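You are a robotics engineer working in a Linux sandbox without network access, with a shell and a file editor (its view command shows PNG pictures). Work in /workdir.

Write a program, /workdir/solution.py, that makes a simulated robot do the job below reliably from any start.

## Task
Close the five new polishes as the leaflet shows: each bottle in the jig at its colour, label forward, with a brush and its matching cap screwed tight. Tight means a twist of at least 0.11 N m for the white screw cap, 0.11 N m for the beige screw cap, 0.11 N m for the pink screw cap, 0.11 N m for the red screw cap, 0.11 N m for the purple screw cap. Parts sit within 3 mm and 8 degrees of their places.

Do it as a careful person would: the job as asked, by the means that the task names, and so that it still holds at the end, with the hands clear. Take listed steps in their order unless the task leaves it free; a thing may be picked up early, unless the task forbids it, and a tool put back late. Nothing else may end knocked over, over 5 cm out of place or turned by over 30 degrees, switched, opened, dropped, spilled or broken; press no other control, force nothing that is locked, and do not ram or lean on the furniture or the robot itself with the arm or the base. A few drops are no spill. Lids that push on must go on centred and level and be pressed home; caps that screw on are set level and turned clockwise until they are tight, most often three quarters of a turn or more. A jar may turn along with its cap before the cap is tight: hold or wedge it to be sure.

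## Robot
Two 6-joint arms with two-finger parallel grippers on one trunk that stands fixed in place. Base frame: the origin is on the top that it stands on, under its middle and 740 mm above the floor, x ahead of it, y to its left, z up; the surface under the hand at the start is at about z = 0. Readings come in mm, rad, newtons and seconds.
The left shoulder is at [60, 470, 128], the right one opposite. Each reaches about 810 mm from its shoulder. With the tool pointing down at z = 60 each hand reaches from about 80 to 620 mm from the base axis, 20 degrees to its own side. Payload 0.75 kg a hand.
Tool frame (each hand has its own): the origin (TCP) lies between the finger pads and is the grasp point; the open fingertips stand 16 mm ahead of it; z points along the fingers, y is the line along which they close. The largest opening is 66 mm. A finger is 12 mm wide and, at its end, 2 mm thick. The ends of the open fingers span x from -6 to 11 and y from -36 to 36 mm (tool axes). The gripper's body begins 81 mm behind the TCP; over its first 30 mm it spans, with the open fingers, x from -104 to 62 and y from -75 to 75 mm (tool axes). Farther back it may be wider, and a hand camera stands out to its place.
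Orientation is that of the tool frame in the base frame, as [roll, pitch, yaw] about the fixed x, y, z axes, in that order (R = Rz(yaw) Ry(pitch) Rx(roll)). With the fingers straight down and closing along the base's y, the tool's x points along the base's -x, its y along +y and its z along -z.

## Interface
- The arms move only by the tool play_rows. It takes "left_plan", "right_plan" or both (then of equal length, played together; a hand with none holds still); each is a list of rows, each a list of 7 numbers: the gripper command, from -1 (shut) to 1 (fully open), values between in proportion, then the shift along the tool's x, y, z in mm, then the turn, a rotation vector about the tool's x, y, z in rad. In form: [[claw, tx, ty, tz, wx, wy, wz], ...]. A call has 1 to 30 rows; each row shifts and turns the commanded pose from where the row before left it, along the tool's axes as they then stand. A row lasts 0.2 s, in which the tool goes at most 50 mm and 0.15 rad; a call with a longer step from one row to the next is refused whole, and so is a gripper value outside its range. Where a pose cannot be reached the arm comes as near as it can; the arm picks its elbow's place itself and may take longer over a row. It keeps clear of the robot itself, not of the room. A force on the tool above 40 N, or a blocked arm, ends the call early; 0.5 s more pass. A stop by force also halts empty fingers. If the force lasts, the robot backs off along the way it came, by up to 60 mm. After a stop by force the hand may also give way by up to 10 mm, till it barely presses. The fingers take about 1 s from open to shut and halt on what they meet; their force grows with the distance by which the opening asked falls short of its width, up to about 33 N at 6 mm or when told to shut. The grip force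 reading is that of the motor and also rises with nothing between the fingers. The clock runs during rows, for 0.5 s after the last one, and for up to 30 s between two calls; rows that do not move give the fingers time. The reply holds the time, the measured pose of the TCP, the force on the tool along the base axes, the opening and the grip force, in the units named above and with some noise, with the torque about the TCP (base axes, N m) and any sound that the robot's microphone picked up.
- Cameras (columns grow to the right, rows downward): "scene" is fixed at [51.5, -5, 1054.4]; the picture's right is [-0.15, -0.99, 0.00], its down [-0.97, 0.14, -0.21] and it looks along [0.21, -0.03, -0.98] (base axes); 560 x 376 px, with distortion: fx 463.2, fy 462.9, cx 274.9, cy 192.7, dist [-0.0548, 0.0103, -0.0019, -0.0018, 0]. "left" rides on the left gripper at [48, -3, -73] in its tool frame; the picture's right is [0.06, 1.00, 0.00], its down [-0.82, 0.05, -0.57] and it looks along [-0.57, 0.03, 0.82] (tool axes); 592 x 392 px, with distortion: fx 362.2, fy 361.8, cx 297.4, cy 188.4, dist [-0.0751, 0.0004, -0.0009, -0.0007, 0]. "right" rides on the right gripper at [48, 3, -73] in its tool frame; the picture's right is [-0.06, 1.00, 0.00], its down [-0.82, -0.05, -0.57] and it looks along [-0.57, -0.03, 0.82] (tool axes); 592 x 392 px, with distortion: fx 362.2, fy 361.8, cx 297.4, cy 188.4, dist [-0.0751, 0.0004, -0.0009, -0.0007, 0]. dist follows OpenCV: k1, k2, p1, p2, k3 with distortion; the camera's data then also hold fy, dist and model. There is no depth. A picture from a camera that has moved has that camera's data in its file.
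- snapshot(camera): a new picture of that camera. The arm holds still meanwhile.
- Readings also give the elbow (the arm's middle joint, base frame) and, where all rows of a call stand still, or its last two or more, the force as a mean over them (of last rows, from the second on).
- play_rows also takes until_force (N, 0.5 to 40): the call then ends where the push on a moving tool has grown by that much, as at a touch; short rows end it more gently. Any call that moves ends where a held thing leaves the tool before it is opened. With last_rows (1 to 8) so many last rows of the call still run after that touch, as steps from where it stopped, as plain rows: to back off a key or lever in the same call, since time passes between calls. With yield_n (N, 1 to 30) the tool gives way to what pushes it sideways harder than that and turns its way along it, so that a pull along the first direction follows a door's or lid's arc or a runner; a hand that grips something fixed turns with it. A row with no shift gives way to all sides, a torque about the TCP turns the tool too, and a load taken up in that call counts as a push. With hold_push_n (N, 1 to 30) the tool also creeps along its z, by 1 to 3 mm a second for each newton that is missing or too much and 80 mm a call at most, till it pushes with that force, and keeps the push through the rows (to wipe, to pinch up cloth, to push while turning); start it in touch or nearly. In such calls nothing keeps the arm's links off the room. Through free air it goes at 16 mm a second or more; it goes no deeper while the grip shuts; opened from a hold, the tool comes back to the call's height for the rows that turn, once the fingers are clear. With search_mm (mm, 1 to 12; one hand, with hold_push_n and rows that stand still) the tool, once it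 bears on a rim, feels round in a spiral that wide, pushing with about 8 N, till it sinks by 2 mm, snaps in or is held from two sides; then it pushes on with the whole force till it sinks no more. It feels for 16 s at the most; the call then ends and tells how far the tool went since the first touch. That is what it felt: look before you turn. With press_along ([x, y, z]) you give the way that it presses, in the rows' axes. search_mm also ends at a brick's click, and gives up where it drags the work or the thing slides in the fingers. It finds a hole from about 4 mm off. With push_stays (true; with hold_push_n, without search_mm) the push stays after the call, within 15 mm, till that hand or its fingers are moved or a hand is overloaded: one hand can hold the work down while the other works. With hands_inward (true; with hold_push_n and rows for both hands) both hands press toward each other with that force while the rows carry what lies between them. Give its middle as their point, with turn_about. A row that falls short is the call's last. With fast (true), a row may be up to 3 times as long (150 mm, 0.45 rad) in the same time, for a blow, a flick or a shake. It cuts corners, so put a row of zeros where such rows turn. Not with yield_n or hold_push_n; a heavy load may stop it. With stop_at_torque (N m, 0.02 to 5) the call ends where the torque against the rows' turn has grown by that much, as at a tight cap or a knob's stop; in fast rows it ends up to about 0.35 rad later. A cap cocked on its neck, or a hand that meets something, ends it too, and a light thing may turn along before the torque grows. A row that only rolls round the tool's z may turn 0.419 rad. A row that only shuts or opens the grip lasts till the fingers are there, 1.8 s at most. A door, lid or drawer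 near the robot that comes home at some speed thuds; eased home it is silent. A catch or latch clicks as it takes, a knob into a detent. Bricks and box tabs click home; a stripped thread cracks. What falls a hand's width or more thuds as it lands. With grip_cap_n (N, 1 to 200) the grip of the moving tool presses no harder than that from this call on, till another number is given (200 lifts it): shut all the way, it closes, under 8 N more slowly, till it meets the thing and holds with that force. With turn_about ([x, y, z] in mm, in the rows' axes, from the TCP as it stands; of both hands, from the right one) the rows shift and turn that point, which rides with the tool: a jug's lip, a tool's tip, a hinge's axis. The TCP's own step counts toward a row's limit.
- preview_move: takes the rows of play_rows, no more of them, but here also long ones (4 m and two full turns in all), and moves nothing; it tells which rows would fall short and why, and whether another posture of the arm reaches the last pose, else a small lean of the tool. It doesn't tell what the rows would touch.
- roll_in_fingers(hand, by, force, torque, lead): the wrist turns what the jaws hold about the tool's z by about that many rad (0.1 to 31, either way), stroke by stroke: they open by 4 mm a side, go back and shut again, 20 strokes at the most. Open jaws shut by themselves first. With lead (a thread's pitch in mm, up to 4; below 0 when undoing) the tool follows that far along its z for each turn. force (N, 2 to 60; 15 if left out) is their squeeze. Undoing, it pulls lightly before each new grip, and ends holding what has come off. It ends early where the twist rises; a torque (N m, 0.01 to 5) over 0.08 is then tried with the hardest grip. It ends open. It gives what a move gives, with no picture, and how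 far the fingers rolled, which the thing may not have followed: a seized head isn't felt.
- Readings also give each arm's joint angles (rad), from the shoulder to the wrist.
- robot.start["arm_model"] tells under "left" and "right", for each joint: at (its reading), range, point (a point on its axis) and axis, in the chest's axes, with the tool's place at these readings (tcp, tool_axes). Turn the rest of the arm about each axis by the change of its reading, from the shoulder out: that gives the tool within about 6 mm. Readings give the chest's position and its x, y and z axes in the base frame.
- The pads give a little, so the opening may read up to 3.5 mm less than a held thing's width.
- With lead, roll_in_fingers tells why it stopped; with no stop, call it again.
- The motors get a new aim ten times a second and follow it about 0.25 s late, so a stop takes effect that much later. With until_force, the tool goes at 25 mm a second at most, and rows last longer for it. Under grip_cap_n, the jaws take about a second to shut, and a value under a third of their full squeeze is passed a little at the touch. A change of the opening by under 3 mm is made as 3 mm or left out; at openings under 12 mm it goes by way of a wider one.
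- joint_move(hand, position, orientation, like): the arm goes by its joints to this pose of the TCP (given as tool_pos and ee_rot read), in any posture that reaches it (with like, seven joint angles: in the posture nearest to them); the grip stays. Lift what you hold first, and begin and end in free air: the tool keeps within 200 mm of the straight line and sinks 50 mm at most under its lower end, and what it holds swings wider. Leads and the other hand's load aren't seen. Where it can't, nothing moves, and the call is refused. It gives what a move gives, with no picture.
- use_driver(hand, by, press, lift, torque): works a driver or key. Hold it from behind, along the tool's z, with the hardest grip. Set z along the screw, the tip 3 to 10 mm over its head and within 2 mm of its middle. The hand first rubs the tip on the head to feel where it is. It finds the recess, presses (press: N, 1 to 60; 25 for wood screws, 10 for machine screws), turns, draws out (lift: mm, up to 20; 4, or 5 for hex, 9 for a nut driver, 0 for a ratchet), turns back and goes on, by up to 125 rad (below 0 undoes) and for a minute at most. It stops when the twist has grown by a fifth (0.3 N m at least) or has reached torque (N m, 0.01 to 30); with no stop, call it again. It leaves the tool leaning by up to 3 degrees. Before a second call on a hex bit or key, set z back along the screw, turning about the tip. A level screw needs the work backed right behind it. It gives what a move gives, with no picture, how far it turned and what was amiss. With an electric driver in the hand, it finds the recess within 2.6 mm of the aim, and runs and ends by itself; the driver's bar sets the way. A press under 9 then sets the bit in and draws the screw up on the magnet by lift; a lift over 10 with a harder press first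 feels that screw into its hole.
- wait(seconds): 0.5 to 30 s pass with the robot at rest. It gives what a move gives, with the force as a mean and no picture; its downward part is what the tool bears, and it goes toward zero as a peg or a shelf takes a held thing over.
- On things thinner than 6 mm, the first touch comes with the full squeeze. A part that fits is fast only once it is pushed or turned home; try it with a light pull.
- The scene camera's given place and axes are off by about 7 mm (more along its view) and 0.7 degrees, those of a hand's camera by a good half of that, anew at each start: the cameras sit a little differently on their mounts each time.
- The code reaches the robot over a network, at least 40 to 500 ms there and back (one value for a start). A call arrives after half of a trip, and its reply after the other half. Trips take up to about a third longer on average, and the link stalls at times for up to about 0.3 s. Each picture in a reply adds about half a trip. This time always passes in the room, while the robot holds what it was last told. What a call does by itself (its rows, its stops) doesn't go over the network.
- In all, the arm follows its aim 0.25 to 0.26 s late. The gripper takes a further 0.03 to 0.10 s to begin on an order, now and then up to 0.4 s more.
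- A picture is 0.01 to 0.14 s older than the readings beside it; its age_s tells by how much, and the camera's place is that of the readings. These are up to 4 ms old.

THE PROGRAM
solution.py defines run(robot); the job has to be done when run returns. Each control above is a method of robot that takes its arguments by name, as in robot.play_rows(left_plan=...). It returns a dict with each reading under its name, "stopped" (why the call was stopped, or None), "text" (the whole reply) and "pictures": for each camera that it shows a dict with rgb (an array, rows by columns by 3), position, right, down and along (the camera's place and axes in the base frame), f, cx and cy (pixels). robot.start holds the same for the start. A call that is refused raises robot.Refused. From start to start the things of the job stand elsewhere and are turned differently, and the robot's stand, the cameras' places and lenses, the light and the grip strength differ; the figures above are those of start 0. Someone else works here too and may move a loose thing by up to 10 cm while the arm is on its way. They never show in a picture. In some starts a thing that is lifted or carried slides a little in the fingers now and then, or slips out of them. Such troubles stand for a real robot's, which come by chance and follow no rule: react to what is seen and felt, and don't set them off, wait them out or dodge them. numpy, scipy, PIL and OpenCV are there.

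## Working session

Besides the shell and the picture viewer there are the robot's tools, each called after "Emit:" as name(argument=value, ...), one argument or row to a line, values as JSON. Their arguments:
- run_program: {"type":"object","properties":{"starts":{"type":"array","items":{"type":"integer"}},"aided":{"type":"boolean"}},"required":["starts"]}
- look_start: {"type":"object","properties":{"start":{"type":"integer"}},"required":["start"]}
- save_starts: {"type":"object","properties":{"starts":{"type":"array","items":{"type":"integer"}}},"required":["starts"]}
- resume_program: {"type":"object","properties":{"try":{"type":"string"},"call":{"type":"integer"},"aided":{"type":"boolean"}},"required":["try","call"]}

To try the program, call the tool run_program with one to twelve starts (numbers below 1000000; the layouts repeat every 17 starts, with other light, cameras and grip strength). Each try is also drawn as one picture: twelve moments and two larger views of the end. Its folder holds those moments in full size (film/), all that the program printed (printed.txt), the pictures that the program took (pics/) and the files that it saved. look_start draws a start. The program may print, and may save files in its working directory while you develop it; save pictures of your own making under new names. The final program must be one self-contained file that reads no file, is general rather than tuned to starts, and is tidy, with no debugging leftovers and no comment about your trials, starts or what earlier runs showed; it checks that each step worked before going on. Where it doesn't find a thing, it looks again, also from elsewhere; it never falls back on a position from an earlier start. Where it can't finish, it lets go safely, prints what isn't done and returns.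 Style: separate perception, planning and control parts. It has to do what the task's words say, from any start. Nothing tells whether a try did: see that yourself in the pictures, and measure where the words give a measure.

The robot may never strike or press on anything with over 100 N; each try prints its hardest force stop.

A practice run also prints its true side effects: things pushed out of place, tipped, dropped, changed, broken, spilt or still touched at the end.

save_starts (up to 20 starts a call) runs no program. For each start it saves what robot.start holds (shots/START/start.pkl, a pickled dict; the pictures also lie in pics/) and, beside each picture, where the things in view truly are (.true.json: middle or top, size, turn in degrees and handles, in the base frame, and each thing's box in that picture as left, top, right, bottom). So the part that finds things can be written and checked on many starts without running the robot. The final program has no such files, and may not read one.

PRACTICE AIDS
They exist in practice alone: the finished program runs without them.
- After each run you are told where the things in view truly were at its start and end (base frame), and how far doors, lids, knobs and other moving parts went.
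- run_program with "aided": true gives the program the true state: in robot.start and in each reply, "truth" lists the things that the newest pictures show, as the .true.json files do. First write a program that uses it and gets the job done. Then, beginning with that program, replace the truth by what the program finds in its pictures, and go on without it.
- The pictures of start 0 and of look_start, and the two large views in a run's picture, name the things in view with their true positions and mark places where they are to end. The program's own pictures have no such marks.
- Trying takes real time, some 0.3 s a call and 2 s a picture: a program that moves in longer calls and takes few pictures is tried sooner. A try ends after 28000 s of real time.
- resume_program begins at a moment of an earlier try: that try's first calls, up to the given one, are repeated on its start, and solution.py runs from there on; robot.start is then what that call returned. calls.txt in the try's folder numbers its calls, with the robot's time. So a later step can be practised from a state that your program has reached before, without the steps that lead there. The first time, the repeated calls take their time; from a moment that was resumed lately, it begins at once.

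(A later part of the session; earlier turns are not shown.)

Emit:
run_program(
  starts=[18,19,21,22,26,27,100005,100006,100007,100008,100009],
  aided=true,
)

```text
start 18: the program crashed; ended at 201 s after 85 calls; force stops 0; side effects: none; picture: runs/022_start18/film.png
truly, at the start (base frame, mm): capping jig middle [300.0, 0.0, 12.0], turned -90.0 degrees; square white bottle middle [273.0, 267.0, 34.0], turned -80.0 degrees; polish brush middle [353.0, -194.0, 38.0], turned -90.0 degrees; square beige bottle middle [355.0, 219.0, 34.0], turned -80.0 degrees; polish brush middle [353.0, -231.0, 38.0], turned -90.0 degrees; square pink bottle middle [262.0, 329.0, 34.0], turned -80.0 degrees; polish brush middle [353.0, -268.0, 38.0], turned -90.0 degrees; square red bottle middle [319.0, 296.0, 34.0], turned 64.0 degrees; polish brush middle [353.0, -305.0, 38.0], turned -90.0 degrees; square purple bottle middle [284.0, 206.0, 34.0], turned -80.0 degrees; polish brush middle [353.0, -342.0, 38.0], turned -90.0 degrees; white screw cap middle [195.0, -306.0, 11.0], turned -176.0 degrees; beige screw cap middle [214.0, -179.0, 16.0], turned 169.0 degrees; pink screw cap middle [187.0, -362.0, 11.0], turned -67.0 degrees; red screw cap middle [276.0, -178.0, 19.0], turned 51.0 degrees; purple screw cap middle [305.0, -232.0, 19.0], turned -74.0 degrees
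truly, at the end (base frame, mm): capping jig middle [300.0, 0.0, 12.0], turned -90.0 degrees; square white bottle middle [273.0, 267.0, 34.0], turned -80.0 degrees; polish brush middle [353.0, -194.0, 38.0], turned -90.0 degrees; square beige bottle middle [355.0, 219.0, 34.0], turned -80.0 degrees; polish brush middle [353.0, -231.0, 38.0], turned -90.0 degrees; square pink bottle middle [262.0, 329.0, 34.0], turned -80.0 degrees; polish brush middle [353.0, -268.0, 38.0], turned -90.0 degrees; square red bottle middle [319.0, 296.0, 34.0], turned 64.0 degrees; polish brush middle [353.0, -305.0, 38.0], turned -90.0 degrees; square purple bottle middle [284.0, 206.0, 34.0], turned -80.0 degrees; polish brush middle [353.0, -342.0, 38.0], turned -90.0 degrees; white screw cap middle [195.0, -306.0, 11.0], turned -176.0 degrees; beige screw cap middle [214.0, -179.0, 16.0], turned 169.0 degrees; pink screw cap middle [187.0, -362.0, 11.0], turned -67.0 degrees; red screw cap middle [276.0, -178.0, 19.0], turned 51.0 degrees; purple screw cap middle [305.0, -232.0, 19.0], turned -74.0 degrees
white polish: not done, its bottle is not in the jig
beige polish: not done, its bottle is not in the jig
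pink polish: not done, its bottle is not in the jig
red polish: not done, its bottle is not in the jig
purple polish: not done, its bottle is not in the jig
Traceback (most recent call last):
  File "solution.py", line 2125, in run
    try: _run(_Spy(robot))
         ~~~~^^^^^^^^^^^^^
  File "solution.py", line 2100, in run
    job.work()
    ~~~~~~~~^^
  File "solution.py", line 2082, in work
    self.persist(lambda: self.advance(kind, pocket), lambda: scene.lacking(pocket) is not kind)
    ~~~~~~~~~~~~^^^^^^^^^^^^^^^^^^^^^^^^^^^^^^^^^^^^^^^^^^^^^^^^^^^^^^^^^^^^^^^^^^^^^^^^^^^^^^^
  File "solution.py", line 2068, in persist
    step()
    ~~~~^^
  File "solution.py", line 2082, in <lambda>
    self.persist(lambda: self.advance(kind, pocket), lambda: scene.lacking(pocket) is not kind)
                         ~~~~~~~~~~~~^^^^^^^^^^^^^^
  File "solution.py", line 2061, in advance
    self.handling.carry(move)
    ~~~~~~~~~~~~~~~~~~~^^^^^^
  File "solution.py", line 1813, in carry
    depth = self.grasp(move)
  File "solution.py", line 1838, in grasp
    if not self.watch.observe(arm.snap(), part) or np.abs(gap(part.pose, before) / [12, 12, 12, 0.4, 0.4, 0.4]).max() > 1:
           ~~~~~~~~~~~~~~~~~~^^^^^^^^^^^^^^^^^^
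  File "solution.py", line 1715, in observe
    if self.follow_up(part, view):
       ~~~~~~~~~~~~~~^^^^^^^^^^^^
  File "solution.py", line 1679, in follow_up
    for afresh in [False] * (part.looks >= 2 or part.nested) + [True] * (not part.nested):
                  ~~~~~~~~^~~~~~~~~~~~~~~~~~~~~~~~~~~~~~~~~~
TypeError: can't multiply sequence by non-int of type 'numpy.bool'

start 19: the program crashed; ended at 186 s after 85 calls; force stops 0; side effects: none; picture: runs/022_start19/film.png
truly, at the start (base frame, mm): capping jig middle [250.0, 50.0, 12.0], turned -90.0 degrees; square white bottle middle [232.0, 323.0, 34.0], turned -92.0 degrees; polish brush middle [303.0, -144.0, 38.0], turned -90.0 degrees; square beige bottle middle [302.0, 259.0, 34.0], turned -92.0 degrees; polish brush middle [303.0, -181.0, 38.0], turned -90.0 degrees; square pink bottle middle [238.0, 367.0, 34.0], turned 98.0 degrees; polish brush middle [303.0, -218.0, 38.0], turned -90.0 degrees; square red bottle middle [304.0, 321.0, 34.0], turned -92.0 degrees; polish brush middle [303.0, -255.0, 38.0], turned -90.0 degrees; square purple bottle middle [230.0, 262.0, 34.0], turned -92.0 degrees; polish brush middle [303.0, -292.0, 38.0], turned -90.0 degrees; white screw cap middle [195.0, -240.0, 19.0], turned -80.0 degrees; beige screw cap middle [124.0, -99.0, 11.0], turned 166.0 degrees; pink screw cap middle [195.0, -386.0, 11.0], turned -122.0 degrees; red screw cap middle [180.0, -173.0, 19.0], turned -135.0 degrees; purple screw cap middle [272.0, -224.0, 19.0], turned -86.0 degrees
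truly, at the end (base frame, mm): capping jig middle [250.0, 50.0, 12.0], turned -90.0 degrees; square white bottle middle [232.0, 323.0, 34.0], turned -92.0 degrees; polish brush middle [303.0, -144.0, 38.0], turned -90.0 degrees; square beige bottle middle [302.0, 259.0, 34.0], turned -92.0 degrees; polish brush middle [303.0, -181.0, 38.0], turned -90.0 degrees; square pink bottle middle [238.0, 367.0, 34.0], turned 98.0 degrees; polish brush middle [303.0, -218.0, 38.0], turned -90.0 degrees; square red bottle middle [304.0, 321.0, 34.0], turned -92.0 degrees; polish brush middle [303.0, -255.0, 38.0], turned -90.0 degrees; square purple bottle middle [230.0, 262.0, 34.0], turned -92.0 degrees; polish brush middle [303.0, -292.0, 38.0], turned -90.0 degrees; white screw cap middle [195.0, -240.0, 19.0], turned -80.0 degrees; beige screw cap middle [124.0, -99.0, 11.0], turned 166.0 degrees; pink screw cap middle [195.0, -386.0, 11.0], turned -122.0 degrees; red screw cap middle [180.0, -173.0, 19.0], turned -135.0 degrees; purple screw cap middle [272.0, -224.0, 19.0], turned -86.0 degrees
white polish: not done, its bottle is not in the jig
beige polish: not done, its bottle is not in the jig
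pink polish: not done, its bottle is not in the jig
red polish: not done, its bottle is not in the jig
purple polish: not done, its bottle is not in the jig
Traceback (most recent call last):
  File "solution.py", line 2125, in run
    try: _run(_Spy(robot))
         ~~~~^^^^^^^^^^^^^
  File "solution.py", line 2100, in run
    job.work()
    ~~~~~~~~^^
  File "solution.py", line 2082, in work
    self.persist(lambda: self.advance(kind, pocket), lambda: scene.lacking(pocket) is not kind)
    ~~~~~~~~~~~~^^^^^^^^^^^^^^^^^^^^^^^^^^^^^^^^^^^^^^^^^^^^^^^^^^^^^^^^^^^^^^^^^^^^^^^^^^^^^^^
  File "solution.py", line 2068, in persist
    step()
    ~~~~^^
  File "solution.py", line 2082, in <lambda>
    self.persist(lambda: self.advance(kind, pocket), lambda: scene.lacking(pocket) is not kind)
                         ~~~~~~~~~~~~^^^^^^^^^^^^^^
  File "solution.py", line 2061, in advance
    self.handling.carry(move)
    ~~~~~~~~~~~~~~~~~~~^^^^^^
  File "solution.py", line 1813, in carry
    depth = self.grasp(move)
  File "solution.py", line 1838, in grasp
    if not self.watch.observe(arm.snap(), part) or np.abs(gap(part.pose, before) / [12, 12, 12, 0.4, 0.4, 0.4]).max() > 1:
           ~~~~~~~~~~~~~~~~~~^^^^^^^^^^^^^^^^^^
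  File "solution.py", line 1715, in observe
    if self.follow_up(part, view):
       ~~~~~~~~~~~~~~^^^^^^^^^^^^
  File "solution.py", line 1679, in follow_up
    for afresh in [False] * (part.looks >= 2 or part.nested) + [True] * (not part.nested):
                  ~~~~~~~~^~~~~~~~~~~~~~~~~~~~~~~~~~~~~~~~~~
TypeError: can't multiply sequence by non-int of type 'numpy.bool'

start 21: the program crashed; ended at 203 s after 86 calls; force stops 0; side effects: none; picture: runs/022_start21/film.png
truly, at the start (base frame, mm): capping jig middle [217.0, 18.0, 12.0], turned 9.0 degrees; square white bottle middle [227.0, 304.0, 34.0], turned 82.0 degrees; polish brush middle [303.0, -144.0, 38.0], turned -90.0 degrees; square beige bottle middle [306.0, 281.0, 34.0], turned -60.0 degrees; polish brush middle [303.0, -181.0, 38.0], turned -90.0 degrees; square pink bottle middle [268.0, 367.0, 34.0], turned -83.0 degrees; polish brush middle [303.0, -218.0, 38.0], turned -90.0 degrees; square red bottle middle [289.0, 326.0, 34.0], turned -86.0 degrees; polish brush middle [303.0, -255.0, 38.0], turned -90.0 degrees; square purple bottle middle [222.0, 258.0, 34.0], turned -86.0 degrees; polish brush middle [303.0, -292.0, 38.0], turned -90.0 degrees; white screw cap middle [37.0, -104.0, 11.0], turned 177.0 degrees; beige screw cap middle [216.0, -133.0, 19.0], turned -53.0 degrees; pink screw cap middle [180.0, -305.0, 19.0], turned 49.0 degrees; red screw cap middle [73.0, -130.0, 11.0], turned 176.0 degrees; purple screw cap middle [240.0, -218.0, 24.0], turned -90.0 degrees
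truly, at the end (base frame, mm): capping jig middle [217.0, 18.0, 12.0], turned 9.0 degrees; square white bottle middle [227.0, 304.0, 34.0], turned 82.0 degrees; polish brush middle [303.0, -144.0, 38.0], turned -90.0 degrees; square beige bottle middle [306.0, 281.0, 34.0], turned -60.0 degrees; polish brush middle [303.0, -181.0, 38.0], turned -90.0 degrees; square pink bottle middle [268.0, 367.0, 34.0], turned -83.0 degrees; polish brush middle [303.0, -218.0, 38.0], turned -90.0 degrees; square red bottle middle [289.0, 326.0, 34.0], turned -86.0 degrees; polish brush middle [303.0, -255.0, 38.0], turned -90.0 degrees; square purple bottle middle [222.0, 258.0, 34.0], turned -86.0 degrees; polish brush middle [303.0, -292.0, 38.0], turned -90.0 degrees; white screw cap middle [37.0, -104.0, 11.0], turned 177.0 degrees; beige screw cap middle [216.0, -133.0, 19.0], turned -53.0 degrees; pink screw cap middle [180.0, -305.0, 19.0], turned 49.0 degrees; red screw cap middle [73.0, -130.0, 11.0], turned 176.0 degrees; purple screw cap middle [240.0, -218.0, 24.0], turned -90.0 degrees
white polish: not done, its bottle is not in the jig
beige polish: not done, its bottle is not in the jig
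pink polish: not done, its bottle is not in the jig
red polish: not done, its bottle is not in the jig
purple polish: not done, its bottle is not in the jig
Traceback (most recent call last):
  File "solution.py", line 2125, in run
    try: _run(_Spy(robot))
         ~~~~^^^^^^^^^^^^^
  File "solution.py", line 2100, in run
    job.work()
    ~~~~~~~~^^
  File "solution.py", line 2082, in work
    self.persist(lambda: self.advance(kind, pocket), lambda: scene.lacking(pocket) is not kind)
    ~~~~~~~~~~~~^^^^^^^^^^^^^^^^^^^^^^^^^^^^^^^^^^^^^^^^^^^^^^^^^^^^^^^^^^^^^^^^^^^^^^^^^^^^^^^
  File "solution.py", line 2068, in persist
    step()
    ~~~~^^
  File "solution.py", line 2082, in <lambda>
    self.persist(lambda: self.advance(kind, pocket), lambda: scene.lacking(pocket) is not kind)
                         ~~~~~~~~~~~~^^^^^^^^^^^^^^
  File "solution.py", line 2061, in advance
    self.handling.carry(move)
    ~~~~~~~~~~~~~~~~~~~^^^^^^
  File "solution.py", line 1813, in carry
    depth = self.grasp(move)
  File "solution.py", line 1838, in grasp
    if not self.watch.observe(arm.snap(), part) or np.abs(gap(part.pose, before) / [12, 12, 12, 0.4, 0.4, 0.4]).max() > 1:
           ~~~~~~~~~~~~~~~~~~^^^^^^^^^^^^^^^^^^
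  File "solution.py", line 1715, in observe
    if self.follow_up(part, view):
       ~~~~~~~~~~~~~~^^^^^^^^^^^^
  File "solution.py", line 1679, in follow_up
    for afresh in [False] * (part.looks >= 2 or part.nested) + [True] * (not part.nested):
                  ~~~~~~~~^~~~~~~~~~~~~~~~~~~~~~~~~~~~~~~~~~
TypeError: can't multiply sequence by non-int of type 'numpy.bool'

start 22: the program crashed; ended at 212 s after 84 calls; force stops 0; side effects: none; picture: runs/022_start22/film.png
truly, at the start (base frame, mm): capping jig middle [300.0, 100.0, 12.0], turned -90.0 degrees; square white bottle middle [272.0, 367.0, 34.0], turned -127.0 degrees; polish brush middle [353.0, -94.0, 38.0], turned -90.0 degrees; square beige bottle middle [358.0, 322.0, 34.0], turned 8.0 degrees; polish brush middle [353.0, -131.0, 38.0], turned -90.0 degrees; square pink bottle middle [305.0, 431.0, 34.0], turned 148.0 degrees; polish brush middle [353.0, -168.0, 38.0], turned -90.0 degrees; square red bottle middle [357.0, 372.0, 34.0], turned -93.0 degrees; polish brush middle [353.0, -205.0, 38.0], turned -90.0 degrees; square purple bottle middle [282.0, 314.0, 34.0], turned -93.0 degrees; polish brush middle [353.0, -242.0, 38.0], turned -90.0 degrees; white screw cap middle [178.0, -321.0, 11.0], turned 63.0 degrees; beige screw cap middle [277.0, -99.0, 19.0], turned -46.0 degrees; pink screw cap middle [266.0, -250.0, 19.0], turned -149.0 degrees; red screw cap middle [87.0, -27.0, 11.0], turned -109.0 degrees; purple screw cap middle [266.0, -172.0, 19.0], turned 49.0 degrees
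truly, at the end (base frame, mm): capping jig middle [300.0, 100.0, 12.0], turned -90.0 degrees; square white bottle middle [272.0, 367.0, 34.0], turned -127.0 degrees; polish brush middle [353.0, -94.0, 38.0], turned -90.0 degrees; square beige bottle middle [358.0, 322.0, 34.0], turned 8.0 degrees; polish brush middle [353.0, -131.0, 38.0], turned -90.0 degrees; square pink bottle middle [305.0, 431.0, 34.0], turned 148.0 degrees; polish brush middle [353.0, -168.0, 38.0], turned -90.0 degrees; square red bottle middle [357.0, 372.0, 34.0], turned -93.0 degrees; polish brush middle [353.0, -205.0, 38.0], turned -90.0 degrees; square purple bottle middle [282.0, 314.0, 34.0], turned -93.0 degrees; polish brush middle [353.0, -242.0, 38.0], turned -90.0 degrees; white screw cap middle [178.0, -321.0, 11.0], turned 63.0 degrees; beige screw cap middle [277.0, -99.0, 19.0], turned -46.0 degrees; pink screw cap middle [266.0, -250.0, 19.0], turned -149.0 degrees; red screw cap middle [87.0, -27.0, 11.0], turned -109.0 degrees; purple screw cap middle [266.0, -172.0, 19.0], turned 49.0 degrees
white polish: not done, its bottle is not in the jig
beige polish: not done, its bottle is not in the jig
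pink polish: not done, its bottle is not in the jig
red polish: not done, its bottle is not in the jig
purple polish: not done, its bottle is not in the jig
Traceback (most recent call last):
  File "solution.py", line 2125, in run
    try: _run(_Spy(robot))
         ~~~~^^^^^^^^^^^^^
  File "solution.py", line 2100, in run
    job.work()
    ~~~~~~~~^^
  File "solution.py", line 2082, in work
    self.persist(lambda: self.advance(kind, pocket), lambda: scene.lacking(pocket) is not kind)
    ~~~~~~~~~~~~^^^^^^^^^^^^^^^^^^^^^^^^^^^^^^^^^^^^^^^^^^^^^^^^^^^^^^^^^^^^^^^^^^^^^^^^^^^^^^^
  File "solution.py", line 2068, in persist
    step()
    ~~~~^^
  File "solution.py", line 2082, in <lambda>
    self.persist(lambda: self.advance(kind, pocket), lambda: scene.lacking(pocket) is not kind)
                         ~~~~~~~~~~~~^^^^^^^^^^^^^^
  File "solution.py", line 2061, in advance
    self.handling.carry(move)
    ~~~~~~~~~~~~~~~~~~~^^^^^^
  File "solution.py", line 1813, in carry
    depth = self.grasp(move)
  File "solution.py", line 1838, in grasp
    if not self.watch.observe(arm.snap(), part) or np.abs(gap(part.pose, before) / [12, 12, 12, 0.4, 0.4, 0.4]).max() > 1:
           ~~~~~~~~~~~~~~~~~~^^^^^^^^^^^^^^^^^^
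  File "solution.py", line 1715, in observe
    if self.follow_up(part, view):
       ~~~~~~~~~~~~~~^^^^^^^^^^^^
  File "solution.py", line 1679, in follow_up
    for afresh in [False] * (part.looks >= 2 or part.nested) + [True] * (not part.nested):
                  ~~~~~~~~^~~~~~~~~~~~~~~~~~~~~~~~~~~~~~~~~~
TypeError: can't multiply sequence by non-int of type 'numpy.bool'

start 26: the program crashed; ended at 206 s after 85 calls; force stops 0; side effects: none; picture: runs/022_start26/film.png
truly, at the start (base frame, mm): capping jig middle [324.0, -8.0, 12.0], turned 116.0 degrees; square white bottle middle [274.0, 268.0, 34.0], turned -90.0 degrees; polish brush middle [353.0, -194.0, 38.0], turned -90.0 degrees; square beige bottle middle [346.0, 206.0, 34.0], turned -90.0 degrees; polish brush middle [353.0, -231.0, 38.0], turned -90.0 degrees; square pink bottle middle [274.0, 330.0, 34.0], turned -90.0 degrees; polish brush middle [353.0, -268.0, 38.0], turned -90.0 degrees; square red bottle middle [343.0, 286.0, 34.0], turned -141.0 degrees; polish brush middle [353.0, -305.0, 38.0], turned -90.0 degrees; square purple bottle middle [274.0, 206.0, 34.0], turned -90.0 degrees; polish brush middle [353.0, -342.0, 38.0], turned -90.0 degrees; white screw cap middle [180.0, -401.0, 11.0], turned -141.0 degrees; beige screw cap middle [130.0, -178.0, 11.0], turned -83.0 degrees; pink screw cap middle [314.0, -423.0, 11.0], turned 93.0 degrees; red screw cap middle [211.0, -246.0, 15.0], turned 148.0 degrees; purple screw cap middle [267.0, -287.0, 19.0], turned 15.0 degrees
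truly, at the end (base frame, mm): capping jig middle [324.0, -8.0, 12.0], turned 116.0 degrees; square white bottle middle [274.0, 268.0, 34.0], turned -90.0 degrees; square beige bottle middle [346.0, 206.0, 34.0], turned -90.0 degrees; square pink bottle middle [274.0, 330.0, 34.0], turned -90.0 degrees; square red bottle middle [343.0, 286.0, 34.0], turned -141.0 degrees; square purple bottle middle [274.0, 206.0, 34.0], turned -90.0 degrees; polish brush middle [353.0, -342.0, 38.0], turned -90.0 degrees; white screw cap middle [180.0, -401.0, 11.0], turned -141.0 degrees; beige screw cap middle [130.0, -178.0, 11.0], turned -83.0 degrees; pink screw cap middle [314.0, -423.0, 11.0], turned 93.0 degrees; red screw cap middle [211.0, -246.0, 15.0], turned 148.0 degrees; purple screw cap middle [267.0, -287.0, 19.0], turned 15.0 degrees; cap board middle [310.0, -268.0, 27.0], turned -90.0 degrees; bottle board middle [310.0, 268.0, 4.0], turned -90.0 degrees
white polish: not done, its bottle is not in the jig
beige polish: not done, its bottle is not in the jig
pink polish: not done, its bottle is not in the jig
red polish: not done, its bottle is not in the jig
purple polish: not done, its bottle is not in the jig
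Traceback (most recent call last):
  File "solution.py", line 2125, in run
    try: _run(_Spy(robot))
         ~~~~^^^^^^^^^^^^^
  File "solution.py", line 2100, in run
    job.work()
    ~~~~~~~~^^
  File "solution.py", line 2082, in work
    self.persist(lambda: self.advance(kind, pocket), lambda: scene.lacking(pocket) is not kind)
    ~~~~~~~~~~~~^^^^^^^^^^^^^^^^^^^^^^^^^^^^^^^^^^^^^^^^^^^^^^^^^^^^^^^^^^^^^^^^^^^^^^^^^^^^^^^
  File "solution.py", line 2068, in persist
    step()
    ~~~~^^
  File "solution.py", line 2082, in <lambda>
    self.persist(lambda: self.advance(kind, pocket), lambda: scene.lacking(pocket) is not kind)
                         ~~~~~~~~~~~~^^^^^^^^^^^^^^
  File "solution.py", line 2061, in advance
    self.handling.carry(move)
    ~~~~~~~~~~~~~~~~~~~^^^^^^
  File "solution.py", line 1813, in carry
    depth = self.grasp(move)
  File "solution.py", line 1838, in grasp
    if not self.watch.observe(arm.snap(), part) or np.abs(gap(part.pose, before) / [12, 12, 12, 0.4, 0.4, 0.4]).max() > 1:
           ~~~~~~~~~~~~~~~~~~^^^^^^^^^^^^^^^^^^
  File "solution.py", line 1715, in observe
    if self.follow_up(part, view):
       ~~~~~~~~~~~~~~^^^^^^^^^^^^
  File "solution.py", line 1679, in follow_up
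    for afresh in [False] * (part.looks >= 2 or part.nested) + [True] * (not part.nested):
                  ~~~~~~~~^~~~~~~~~~~~~~~~~~~~~~~~~~~~~~~~~~
TypeError: can't multiply sequence by non-int of type 'numpy.bool'

start 27: the program crashed; ended at 196 s after 85 calls; force stops 0; side effects: none; picture: runs/022_start27/film.png
truly, at the start (base frame, mm): capping jig middle [250.0, 50.0, 12.0], turned -90.0 degrees; square white bottle middle [240.0, 303.0, 34.0], turned -145.0 degrees; polish brush middle [306.0, -152.0, 38.0], turned -88.0 degrees; square beige bottle middle [289.0, 258.0, 34.0], turned -89.0 degrees; polish brush middle [307.0, -189.0, 38.0], turned -88.0 degrees; square pink bottle middle [215.0, 380.0, 34.0], turned -89.0 degrees; polish brush middle [308.0, -226.0, 38.0], turned -88.0 degrees; square red bottle middle [266.0, 361.0, 34.0], turned -72.0 degrees; polish brush middle [309.0, -263.0, 38.0], turned -88.0 degrees; square purple bottle middle [217.0, 256.0, 34.0], turned -89.0 degrees; polish brush middle [310.0, -300.0, 38.0], turned -88.0 degrees; white screw cap middle [213.0, -326.0, 19.0], turned -152.0 degrees; beige screw cap middle [242.0, -152.0, 24.0], turned -88.0 degrees; pink screw cap middle [157.0, -246.0, 11.0], turned 142.0 degrees; red screw cap middle [136.0, -77.0, 11.0], turned 99.0 degrees; purple screw cap middle [266.0, -214.0, 19.0], turned 9.0 degrees
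truly, at the end (base frame, mm): capping jig middle [250.0, 50.0, 12.0], turned -90.0 degrees; square white bottle middle [240.0, 303.0, 34.0], turned -145.0 degrees; polish brush middle [306.0, -152.0, 38.0], turned -88.0 degrees; square beige bottle middle [289.0, 258.0, 34.0], turned -89.0 degrees; polish brush middle [307.0, -189.0, 38.0], turned -88.0 degrees; square pink bottle middle [215.0, 380.0, 34.0], turned -89.0 degrees; polish brush middle [308.0, -226.0, 38.0], turned -88.0 degrees; square red bottle middle [266.0, 361.0, 34.0], turned -72.0 degrees; polish brush middle [309.0, -263.0, 38.0], turned -88.0 degrees; square purple bottle middle [217.0, 256.0, 34.0], turned -89.0 degrees; polish brush middle [310.0, -300.0, 38.0], turned -88.0 degrees; white screw cap middle [213.0, -326.0, 19.0], turned -152.0 degrees; beige screw cap middle [242.0, -152.0, 24.0], turned -88.0 degrees; pink screw cap middle [157.0, -246.0, 11.0], turned 142.0 degrees; red screw cap middle [136.0, -77.0, 11.0], turned 99.0 degrees; purple screw cap middle [266.0, -214.0, 19.0], turned 9.0 degrees
white polish: not done, its bottle is not in the jig
beige polish: not done, its bottle is not in the jig
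pink polish: not done, its bottle is not in the jig
red polish: not done, its bottle is not in the jig
purple polish: not done, its bottle is not in the jig
Traceback (most recent call last):
  File "solution.py", line 2125, in run
    try: _run(_Spy(robot))
         ~~~~^^^^^^^^^^^^^
  File "solution.py", line 2100, in run
    job.work()
    ~~~~~~~~^^
  File "solution.py", line 2082, in work
    self.persist(lambda: self.advance(kind, pocket), lambda: scene.lacking(pocket) is not kind)
    ~~~~~~~~~~~~^^^^^^^^^^^^^^^^^^^^^^^^^^^^^^^^^^^^^^^^^^^^^^^^^^^^^^^^^^^^^^^^^^^^^^^^^^^^^^^
  File "solution.py", line 2068, in persist
    step()
    ~~~~^^
  File "solution.py", line 2082, in <lambda>
    self.persist(lambda: self.advance(kind, pocket), lambda: scene.lacking(pocket) is not kind)
                         ~~~~~~~~~~~~^^^^^^^^^^^^^^
  File "solution.py", line 2061, in advance
    self.handling.carry(move)
    ~~~~~~~~~~~~~~~~~~~^^^^^^
  File "solution.py", line 1813, in carry
    depth = self.grasp(move)
  File "solution.py", line 1838, in grasp
    if not self.watch.observe(arm.snap(), part) or np.abs(gap(part.pose, before) / [12, 12, 12, 0.4, 0.4, 0.4]).max() > 1:
           ~~~~~~~~~~~~~~~~~~^^^^^^^^^^^^^^^^^^
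  File "solution.py", line 1715, in observe
    if self.follow_up(part, view):
       ~~~~~~~~~~~~~~^^^^^^^^^^^^
  File "solution.py", line 1679, in follow_up
    for afresh in [False] * (part.looks >= 2 or part.nested) + [True] * (not part.nested):
                  ~~~~~~~~^~~~~~~~~~~~~~~~~~~~~~~~~~~~~~~~~~
TypeError: can't multiply sequence by non-int of type 'numpy.bool'

start 100005: the program crashed; ended at 190 s after 86 calls; force stops 0; side effects: none; picture: runs/022_start100005/film.png
truly, at the start (base frame, mm): capping jig middle [300.0, -50.0, 12.0], turned -90.0 degrees; square white bottle middle [274.0, 218.0, 34.0], turned -90.0 degrees; square beige bottle middle [323.0, 156.0, 34.0], turned -120.0 degrees; square pink bottle middle [274.0, 280.0, 34.0], turned -90.0 degrees; square red bottle middle [326.0, 235.0, 34.0], turned 139.0 degrees; square purple bottle middle [274.0, 156.0, 34.0], turned -90.0 degrees; white screw cap middle [285.0, -385.0, 19.0], turned 152.0 degrees; beige screw cap middle [161.0, -175.0, 11.0], turned 133.0 degrees; pink screw cap middle [163.0, -388.0, 11.0], turned 1.0 degrees; red screw cap middle [264.0, -247.0, 19.0], turned -20.0 degrees; purple screw cap middle [306.0, -301.0, 19.0], turned -27.0 degrees; cap board middle [311.0, -313.0, 27.0], turned -89.0 degrees; bottle board middle [310.0, 218.0, 4.0], turned -90.0 degrees; polish batch leaflet middle [564.0, -62.0, 133.0], turned -93.0 degrees
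truly, at the end (base frame, mm): capping jig middle [300.0, -50.0, 12.0], turned -90.0 degrees; square white bottle middle [274.0, 218.0, 34.0], turned -90.0 degrees; polish brush middle [353.0, -238.0, 38.0], turned -89.0 degrees; square beige bottle middle [323.0, 156.0, 34.0], turned -120.0 degrees; polish brush middle [353.0, -275.0, 38.0], turned -89.0 degrees; square pink bottle middle [274.0, 280.0, 34.0], turned -90.0 degrees; polish brush middle [354.0, -312.0, 38.0], turned -89.0 degrees; square red bottle middle [326.0, 235.0, 34.0], turned 139.0 degrees; square purple bottle middle [274.0, 156.0, 34.0], turned -90.0 degrees; polish brush middle [355.0, -386.0, 38.0], turned -89.0 degrees; white screw cap middle [285.0, -385.0, 19.0], turned 152.0 degrees; beige screw cap middle [161.0, -175.0, 11.0], turned 133.0 degrees; pink screw cap middle [163.0, -388.0, 11.0], turned 1.0 degrees; red screw cap middle [264.0, -247.0, 19.0], turned -20.0 degrees; purple screw cap middle [306.0, -301.0, 19.0], turned -27.0 degrees; cap board middle [311.0, -313.0, 27.0], turned -89.0 degrees
white polish: not done, its bottle is not in the jig
beige polish: not done, its bottle is not in the jig
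pink polish: not done, its bottle is not in the jig
red polish: not done, its bottle is not in the jig
purple polish: not done, its bottle is not in the jig
Traceback (most recent call last):
  File "solution.py", line 2125, in run
    try: _run(_Spy(robot))
         ~~~~^^^^^^^^^^^^^
  File "solution.py", line 2100, in run
    job.work()
    ~~~~~~~~^^
  File "solution.py", line 2082, in work
    self.persist(lambda: self.advance(kind, pocket), lambda: scene.lacking(pocket) is not kind)
    ~~~~~~~~~~~~^^^^^^^^^^^^^^^^^^^^^^^^^^^^^^^^^^^^^^^^^^^^^^^^^^^^^^^^^^^^^^^^^^^^^^^^^^^^^^^
  File "solution.py", line 2068, in persist
    step()
    ~~~~^^
  File "solution.py", line 2082, in <lambda>
    self.persist(lambda: self.advance(kind, pocket), lambda: scene.lacking(pocket) is not kind)
                         ~~~~~~~~~~~~^^^^^^^^^^^^^^
  File "solution.py", line 2061, in advance
    self.handling.carry(move)
    ~~~~~~~~~~~~~~~~~~~^^^^^^
  File "solution.py", line 1813, in carry
    depth = self.grasp(move)
  File "solution.py", line 1838, in grasp
    if not self.watch.observe(arm.snap(), part) or np.abs(gap(part.pose, before) / [12, 12, 12, 0.4, 0.4, 0.4]).max() > 1:
           ~~~~~~~~~~~~~~~~~~^^^^^^^^^^^^^^^^^^
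  File "solution.py", line 1715, in observe
    if self.follow_up(part, view):
       ~~~~~~~~~~~~~~^^^^^^^^^^^^
  File "solution.py", line 1679, in follow_up
    for afresh in [False] * (part.looks >= 2 or part.nested) + [True] * (not part.nested):
                  ~~~~~~~~^~~~~~~~~~~~~~~~~~~~~~~~~~~~~~~~~~
TypeError: can't multiply sequence by non-int of type 'numpy.bool'

start 100006: the program crashed; ended at 185 s after 85 calls; force stops 0; side effects: none; picture: runs/022_start100006/film.png
truly, at the start (base frame, mm): capping jig middle [277.0, 39.0, 12.0], turned 19.0 degrees; square white bottle middle [284.0, 304.0, 34.0], turned 82.0 degrees; polish brush middle [353.0, -144.0, 38.0], turned -90.0 degrees; square beige bottle middle [347.0, 265.0, 34.0], turned -84.0 degrees; polish brush middle [353.0, -181.0, 38.0], turned -90.0 degrees; square pink bottle middle [287.0, 381.0, 34.0], turned -114.0 degrees; polish brush middle [353.0, -218.0, 38.0], turned -90.0 degrees; square red bottle middle [340.0, 327.0, 34.0], turned -84.0 degrees; polish brush middle [353.0, -255.0, 38.0], turned -90.0 degrees; square purple bottle middle [275.0, 257.0, 34.0], turned -84.0 degrees; polish brush middle [353.0, -292.0, 38.0], turned -90.0 degrees; white screw cap middle [236.0, -239.0, 19.0], turned -134.0 degrees; beige screw cap middle [196.0, -67.0, 11.0], turned 139.0 degrees; pink screw cap middle [150.0, -324.0, 11.0], turned -8.0 degrees; red screw cap middle [193.0, -152.0, 11.0], turned 168.0 degrees; purple screw cap middle [319.0, -213.0, 19.0], turned 49.0 degrees
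truly, at the end (base frame, mm): capping jig middle [277.0, 39.0, 12.0], turned 19.0 degrees; square white bottle middle [284.0, 304.0, 34.0], turned 82.0 degrees; polish brush middle [353.0, -144.0, 38.0], turned -90.0 degrees; square beige bottle middle [347.0, 265.0, 34.0], turned -84.0 degrees; polish brush middle [353.0, -181.0, 38.0], turned -90.0 degrees; square pink bottle middle [287.0, 381.0, 34.0], turned -114.0 degrees; polish brush middle [353.0, -218.0, 38.0], turned -90.0 degrees; square red bottle middle [340.0, 327.0, 34.0], turned -84.0 degrees; polish brush middle [353.0, -255.0, 38.0], turned -90.0 degrees; square purple bottle middle [275.0, 257.0, 34.0], turned -84.0 degrees; polish brush middle [353.0, -292.0, 38.0], turned -90.0 degrees; white screw cap middle [236.0, -239.0, 19.0], turned -134.0 degrees; beige screw cap middle [196.0, -67.0, 11.0], turned 139.0 degrees; pink screw cap middle [150.0, -324.0, 11.0], turned -8.0 degrees; red screw cap middle [193.0, -152.0, 11.0], turned 168.0 degrees; purple screw cap middle [319.0, -213.0, 19.0], turned 49.0 degrees
white polish: not done, its bottle is not in the jig
beige polish: not done, its bottle is not in the jig
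pink polish: not done, its bottle is not in the jig
red polish: not done, its bottle is not in the jig
purple polish: not done, its bottle is not in the jig
Traceback (most recent call last):
  File "solution.py", line 2125, in run
    try: _run(_Spy(robot))
         ~~~~^^^^^^^^^^^^^
  File "solution.py", line 2100, in run
    job.work()
    ~~~~~~~~^^
  File "solution.py", line 2082, in work
    self.persist(lambda: self.advance(kind, pocket), lambda: scene.lacking(pocket) is not kind)
    ~~~~~~~~~~~~^^^^^^^^^^^^^^^^^^^^^^^^^^^^^^^^^^^^^^^^^^^^^^^^^^^^^^^^^^^^^^^^^^^^^^^^^^^^^^^
  File "solution.py", line 2068, in persist
    step()
    ~~~~^^
  File "solution.py", line 2082, in <lambda>
    self.persist(lambda: self.advance(kind, pocket), lambda: scene.lacking(pocket) is not kind)
                         ~~~~~~~~~~~~^^^^^^^^^^^^^^
  File "solution.py", line 2061, in advance
    self.handling.carry(move)
    ~~~~~~~~~~~~~~~~~~~^^^^^^
  File "solution.py", line 1813, in carry
    depth = self.grasp(move)
  File "solution.py", line 1838, in grasp
    if not self.watch.observe(arm.snap(), part) or np.abs(gap(part.pose, before) / [12, 12, 12, 0.4, 0.4, 0.4]).max() > 1:
           ~~~~~~~~~~~~~~~~~~^^^^^^^^^^^^^^^^^^
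  File "solution.py", line 1715, in observe
    if self.follow_up(part, view):
       ~~~~~~~~~~~~~~^^^^^^^^^^^^
  File "solution.py", line 1679, in follow_up
    for afresh in [False] * (part.looks >= 2 or part.nested) + [True] * (not part.nested):
                  ~~~~~~~~^~~~~~~~~~~~~~~~~~~~~~~~~~~~~~~~~~
TypeError: can't multiply sequence by non-int of type 'numpy.bool'

start 100007: the program crashed; ended at 191 s after 85 calls; force stops 0; side effects: none; picture: runs/022_start100007/film.png
truly, at the start (base frame, mm): capping jig middle [275.0, 51.0, 12.0], turned 83.0 degrees; square white bottle middle [247.0, 307.0, 34.0], turned 149.0 degrees; square beige bottle middle [296.0, 256.0, 34.0], turned -90.0 degrees; square pink bottle middle [224.0, 380.0, 34.0], turned -90.0 degrees; square red bottle middle [296.0, 318.0, 34.0], turned -90.0 degrees; square purple bottle middle [224.0, 256.0, 34.0], turned -90.0 degrees; white screw cap middle [186.0, -284.0, 19.0], turned 42.0 degrees; beige screw cap middle [148.0, -220.0, 11.0], turned -118.0 degrees; pink screw cap middle [133.0, -339.0, 11.0], turned 55.0 degrees; red screw cap middle [221.0, -137.0, 19.0], turned -7.0 degrees; purple screw cap middle [240.0, -218.0, 24.0], turned -90.0 degrees; cap board middle [260.0, -218.0, 27.0], turned -90.0 degrees; polish batch leaflet middle [527.0, 99.0, 133.0], turned -100.0 degrees; bottle board middle [260.0, 318.0, 4.0], turned -90.0 degrees
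truly, at the end (base frame, mm): capping jig middle [275.0, 51.0, 12.0], turned 83.0 degrees; square white bottle middle [247.0, 307.0, 34.0], turned 149.0 degrees; square beige bottle middle [296.0, 256.0, 34.0], turned -90.0 degrees; square pink bottle middle [224.0, 380.0, 34.0], turned -90.0 degrees; polish brush middle [303.0, -218.0, 38.0], turned -90.0 degrees; square red bottle middle [296.0, 318.0, 34.0], turned -90.0 degrees; polish brush middle [303.0, -255.0, 38.0], turned -90.0 degrees; square purple bottle middle [224.0, 256.0, 34.0], turned -90.0 degrees; polish brush middle [303.0, -292.0, 38.0], turned -90.0 degrees; white screw cap middle [186.0, -284.0, 19.0], turned 42.0 degrees; beige screw cap middle [148.0, -220.0, 11.0], turned -118.0 degrees; pink screw cap middle [133.0, -339.0, 11.0], turned 55.0 degrees; red screw cap middle [221.0, -137.0, 19.0], turned -7.0 degrees; purple screw cap middle [240.0, -218.0, 24.0], turned -90.0 degrees; bottle board middle [260.0, 318.0, 4.0], turned -90.0 degrees; cap board middle [260.0, -218.0, 27.0], turned -90.0 degrees
white polish: not done, its bottle is not in the jig
beige polish: not done, its bottle is not in the jig
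pink polish: not done, its bottle is not in the jig
red polish: not done, its bottle is not in the jig
purple polish: not done, its bottle is not in the jig
Traceback (most recent call last):
  File "solution.py", line 2125, in run
    try: _run(_Spy(robot))
         ~~~~^^^^^^^^^^^^^
  File "solution.py", line 2100, in run
    job.work()
    ~~~~~~~~^^
  File "solution.py", line 2082, in work
    self.persist(lambda: self.advance(kind, pocket), lambda: scene.lacking(pocket) is not kind)
    ~~~~~~~~~~~~^^^^^^^^^^^^^^^^^^^^^^^^^^^^^^^^^^^^^^^^^^^^^^^^^^^^^^^^^^^^^^^^^^^^^^^^^^^^^^^
  File "solution.py", line 2068, in persist
    step()
    ~~~~^^
  File "solution.py", line 2082, in <lambda>
    self.persist(lambda: self.advance(kind, pocket), lambda: scene.lacking(pocket) is not kind)
                         ~~~~~~~~~~~~^^^^^^^^^^^^^^
  File "solution.py", line 2061, in advance
    self.handling.carry(move)
    ~~~~~~~~~~~~~~~~~~~^^^^^^
  File "solution.py", line 1813, in carry
    depth = self.grasp(move)
  File "solution.py", line 1838, in grasp
    if not self.watch.observe(arm.snap(), part) or np.abs(gap(part.pose, before) / [12, 12, 12, 0.4, 0.4, 0.4]).max() > 1:
           ~~~~~~~~~~~~~~~~~~^^^^^^^^^^^^^^^^^^
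  File "solution.py", line 1715, in observe
    if self.follow_up(part, view):
       ~~~~~~~~~~~~~~^^^^^^^^^^^^
  File "solution.py", line 1679, in follow_up
    for afresh in [False] * (part.looks >= 2 or part.nested) + [True] * (not part.nested):
                  ~~~~~~~~^~~~~~~~~~~~~~~~~~~~~~~~~~~~~~~~~~
TypeError: can't multiply sequence by non-int of type 'numpy.bool'

start 100008: the program crashed; ended at 195 s after 85 calls; force stops 0; side effects: none; picture: runs/022_start100008/film.png
truly, at the start (base frame, mm): capping jig middle [200.0, 0.0, 12.0], turned -90.0 degrees; square white bottle middle [179.0, 251.0, 34.0], turned -176.0 degrees; polish brush middle [222.0, -194.0, 38.0], turned -97.0 degrees; square beige bottle middle [246.0, 206.0, 34.0], turned -90.0 degrees; polish brush middle [217.0, -231.0, 38.0], turned -97.0 degrees; square pink bottle middle [174.0, 330.0, 34.0], turned -90.0 degrees; polish brush middle [213.0, -267.0, 38.0], turned -97.0 degrees; square red bottle middle [246.0, 268.0, 34.0], turned -90.0 degrees; polish brush middle [208.0, -304.0, 38.0], turned -97.0 degrees; square purple bottle middle [174.0, 206.0, 34.0], turned -90.0 degrees; polish brush middle [203.0, -341.0, 38.0], turned -97.0 degrees; white screw cap middle [290.0, -405.0, 11.0], turned -48.0 degrees; beige screw cap middle [160.0, -184.0, 24.0], turned -97.0 degrees; pink screw cap middle [216.0, -422.0, 11.0], turned 51.0 degrees; red screw cap middle [124.0, -216.0, 24.0], turned -97.0 degrees; purple screw cap middle [165.0, -319.0, 19.0], turned -118.0 degrees
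truly, at the end (base frame, mm): capping jig middle [200.0, 0.0, 12.0], turned -90.0 degrees; square white bottle middle [179.0, 251.0, 34.0], turned -176.0 degrees; polish brush middle [222.0, -194.0, 38.0], turned -97.0 degrees; square beige bottle middle [246.0, 206.0, 34.0], turned -90.0 degrees; polish brush middle [217.0, -231.0, 38.0], turned -97.0 degrees; square pink bottle middle [174.0, 330.0, 34.0], turned -90.0 degrees; polish brush middle [213.0, -267.0, 38.0], turned -97.0 degrees; square red bottle middle [246.0, 268.0, 34.0], turned -90.0 degrees; polish brush middle [208.0, -304.0, 38.0], turned -97.0 degrees; square purple bottle middle [174.0, 206.0, 34.0], turned -90.0 degrees; polish brush middle [203.0, -341.0, 38.0], turned -97.0 degrees; white screw cap middle [290.0, -405.0, 11.0], turned -48.0 degrees; beige screw cap middle [160.0, -184.0, 24.0], turned -97.0 degrees; pink screw cap middle [216.0, -422.0, 11.0], turned 51.0 degrees; red screw cap middle [124.0, -216.0, 24.0], turned -97.0 degrees; purple screw cap middle [165.0, -319.0, 19.0], turned -118.0 degrees
white polish: not done, its bottle is not in the jig
beige polish: not done, its bottle is not in the jig
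pink polish: not done, its bottle is not in the jig
red polish: not done, its bottle is not in the jig
purple polish: not done, its bottle is not in the jig
Traceback (most recent call last):
  File "solution.py", line 2125, in run
    try: _run(_Spy(robot))
         ~~~~^^^^^^^^^^^^^
  File "solution.py", line 2100, in run
    job.work()
    ~~~~~~~~^^
  File "solution.py", line 2082, in work
    self.persist(lambda: self.advance(kind, pocket), lambda: scene.lacking(pocket) is not kind)
    ~~~~~~~~~~~~^^^^^^^^^^^^^^^^^^^^^^^^^^^^^^^^^^^^^^^^^^^^^^^^^^^^^^^^^^^^^^^^^^^^^^^^^^^^^^^
  File "solution.py", line 2068, in persist
    step()
    ~~~~^^
  File "solution.py", line 2082, in <lambda>
    self.persist(lambda: self.advance(kind, pocket), lambda: scene.lacking(pocket) is not kind)
                         ~~~~~~~~~~~~^^^^^^^^^^^^^^
  File "solution.py", line 2061, in advance
    self.handling.carry(move)
    ~~~~~~~~~~~~~~~~~~~^^^^^^
  File "solution.py", line 1813, in carry
    depth = self.grasp(move)
  File "solution.py", line 1838, in grasp
    if not self.watch.observe(arm.snap(), part) or np.abs(gap(part.pose, before) / [12, 12, 12, 0.4, 0.4, 0.4]).max() > 1:
           ~~~~~~~~~~~~~~~~~~^^^^^^^^^^^^^^^^^^
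  File "solution.py", line 1715, in observe
    if self.follow_up(part, view):
       ~~~~~~~~~~~~~~^^^^^^^^^^^^
  File "solution.py", line 1679, in follow_up
    for afresh in [False] * (part.looks >= 2 or part.nested) + [True] * (not part.nested):
                  ~~~~~~~~^~~~~~~~~~~~~~~~~~~~~~~~~~~~~~~~~~
TypeError: can't multiply sequence by non-int of type 'numpy.bool'

start 100009: the program crashed; ended at 192 s after 85 calls; force stops 0; side effects: none; picture: runs/022_start100009/film.png
truly, at the start (base frame, mm): capping jig middle [235.0, 56.0, 12.0], turned -150.0 degrees; square white bottle middle [224.0, 318.0, 34.0], turned -90.0 degrees; polish brush middle [303.0, -144.0, 38.0], turned -90.0 degrees; square beige bottle middle [276.0, 257.0, 34.0], turned 152.0 degrees; polish brush middle [303.0, -181.0, 38.0], turned -90.0 degrees; square pink bottle middle [245.0, 379.0, 34.0], turned 145.0 degrees; polish brush middle [303.0, -218.0, 38.0], turned -90.0 degrees; square red bottle middle [296.0, 353.0, 34.0], turned 6.0 degrees; polish brush middle [303.0, -255.0, 38.0], turned -90.0 degrees; square purple bottle middle [224.0, 256.0, 34.0], turned -90.0 degrees; polish brush middle [303.0, -292.0, 38.0], turned -90.0 degrees; white screw cap middle [165.0, -235.0, 16.0], turned 155.0 degrees; beige screw cap middle [157.0, -100.0, 11.0], turned 149.0 degrees; red screw cap middle [271.0, -65.0, 11.0], turned -11.0 degrees; purple screw cap middle [254.0, -181.0, 19.0], turned -49.0 degrees; polish batch leaflet middle [502.0, -2.0, 133.0], turned -84.0 degrees
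truly, at the end (base frame, mm): capping jig middle [235.0, 56.0, 12.0], turned -150.0 degrees; square white bottle middle [224.0, 318.0, 34.0], turned -90.0 degrees; polish brush middle [303.0, -144.0, 38.0], turned -90.0 degrees; square beige bottle middle [276.0, 257.0, 34.0], turned 152.0 degrees; polish brush middle [303.0, -181.0, 38.0], turned -90.0 degrees; square pink bottle middle [245.0, 379.0, 34.0], turned 145.0 degrees; polish brush middle [303.0, -218.0, 38.0], turned -90.0 degrees; square red bottle middle [296.0, 353.0, 34.0], turned 6.0 degrees; polish brush middle [303.0, -255.0, 38.0], turned -90.0 degrees; square purple bottle middle [224.0, 256.0, 34.0], turned -90.0 degrees; polish brush middle [303.0, -292.0, 38.0], turned -90.0 degrees; white screw cap middle [165.0, -235.0, 16.0], turned 155.0 degrees; beige screw cap middle [157.0, -100.0, 11.0], turned 149.0 degrees; red screw cap middle [271.0, -65.0, 11.0], turned -11.0 degrees; purple screw cap middle [254.0, -181.0, 19.0], turned -49.0 degrees; bottle board middle [260.0, 318.0, 4.0], turned -90.0 degrees
white polish: not done, its bottle is not in the jig
beige polish: not done, its bottle is not in the jig
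pink polish: not done, its bottle is not in the jig
red polish: not done, its bottle is not in the jig
purple polish: not done, its bottle is not in the jig
Traceback (most recent call last):
  File "solution.py", line 2125, in run
    try: _run(_Spy(robot))
         ~~~~^^^^^^^^^^^^^
  File "solution.py", line 2100, in run
    job.work()
    ~~~~~~~~^^
  File "solution.py", line 2082, in work
    self.persist(lambda: self.advance(kind, pocket), lambda: scene.lacking(pocket) is not kind)
    ~~~~~~~~~~~~^^^^^^^^^^^^^^^^^^^^^^^^^^^^^^^^^^^^^^^^^^^^^^^^^^^^^^^^^^^^^^^^^^^^^^^^^^^^^^^
  File "solution.py", line 2068, in persist
    step()
    ~~~~^^
  File "solution.py", line 2082, in <lambda>
    self.persist(lambda: self.advance(kind, pocket), lambda: scene.lacking(pocket) is not kind)
                         ~~~~~~~~~~~~^^^^^^^^^^^^^^
  File "solution.py", line 2061, in advance
    self.handling.carry(move)
    ~~~~~~~~~~~~~~~~~~~^^^^^^
  File "solution.py", line 1813, in carry
    depth = self.grasp(move)
  File "solution.py", line 1838, in grasp
    if not self.watch.observe(arm.snap(), part) or np.abs(gap(part.pose, before) / [12, 12, 12, 0.4, 0.4, 0.4]).max() > 1:
           ~~~~~~~~~~~~~~~~~~^^^^^^^^^^^^^^^^^^
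  File "solution.py", line 1715, in observe
    if self.follow_up(part, view):
       ~~~~~~~~~~~~~~^^^^^^^^^^^^
  File "solution.py", line 1679, in follow_up
    for afresh in [False] * (part.looks >= 2 or part.nested) + [True] * (not part.nested):
                  ~~~~~~~~^~~~~~~~~~~~~~~~~~~~~~~~~~~~~~~~~~
TypeError: can't multiply sequence by non-int of type 'numpy.bool'
```

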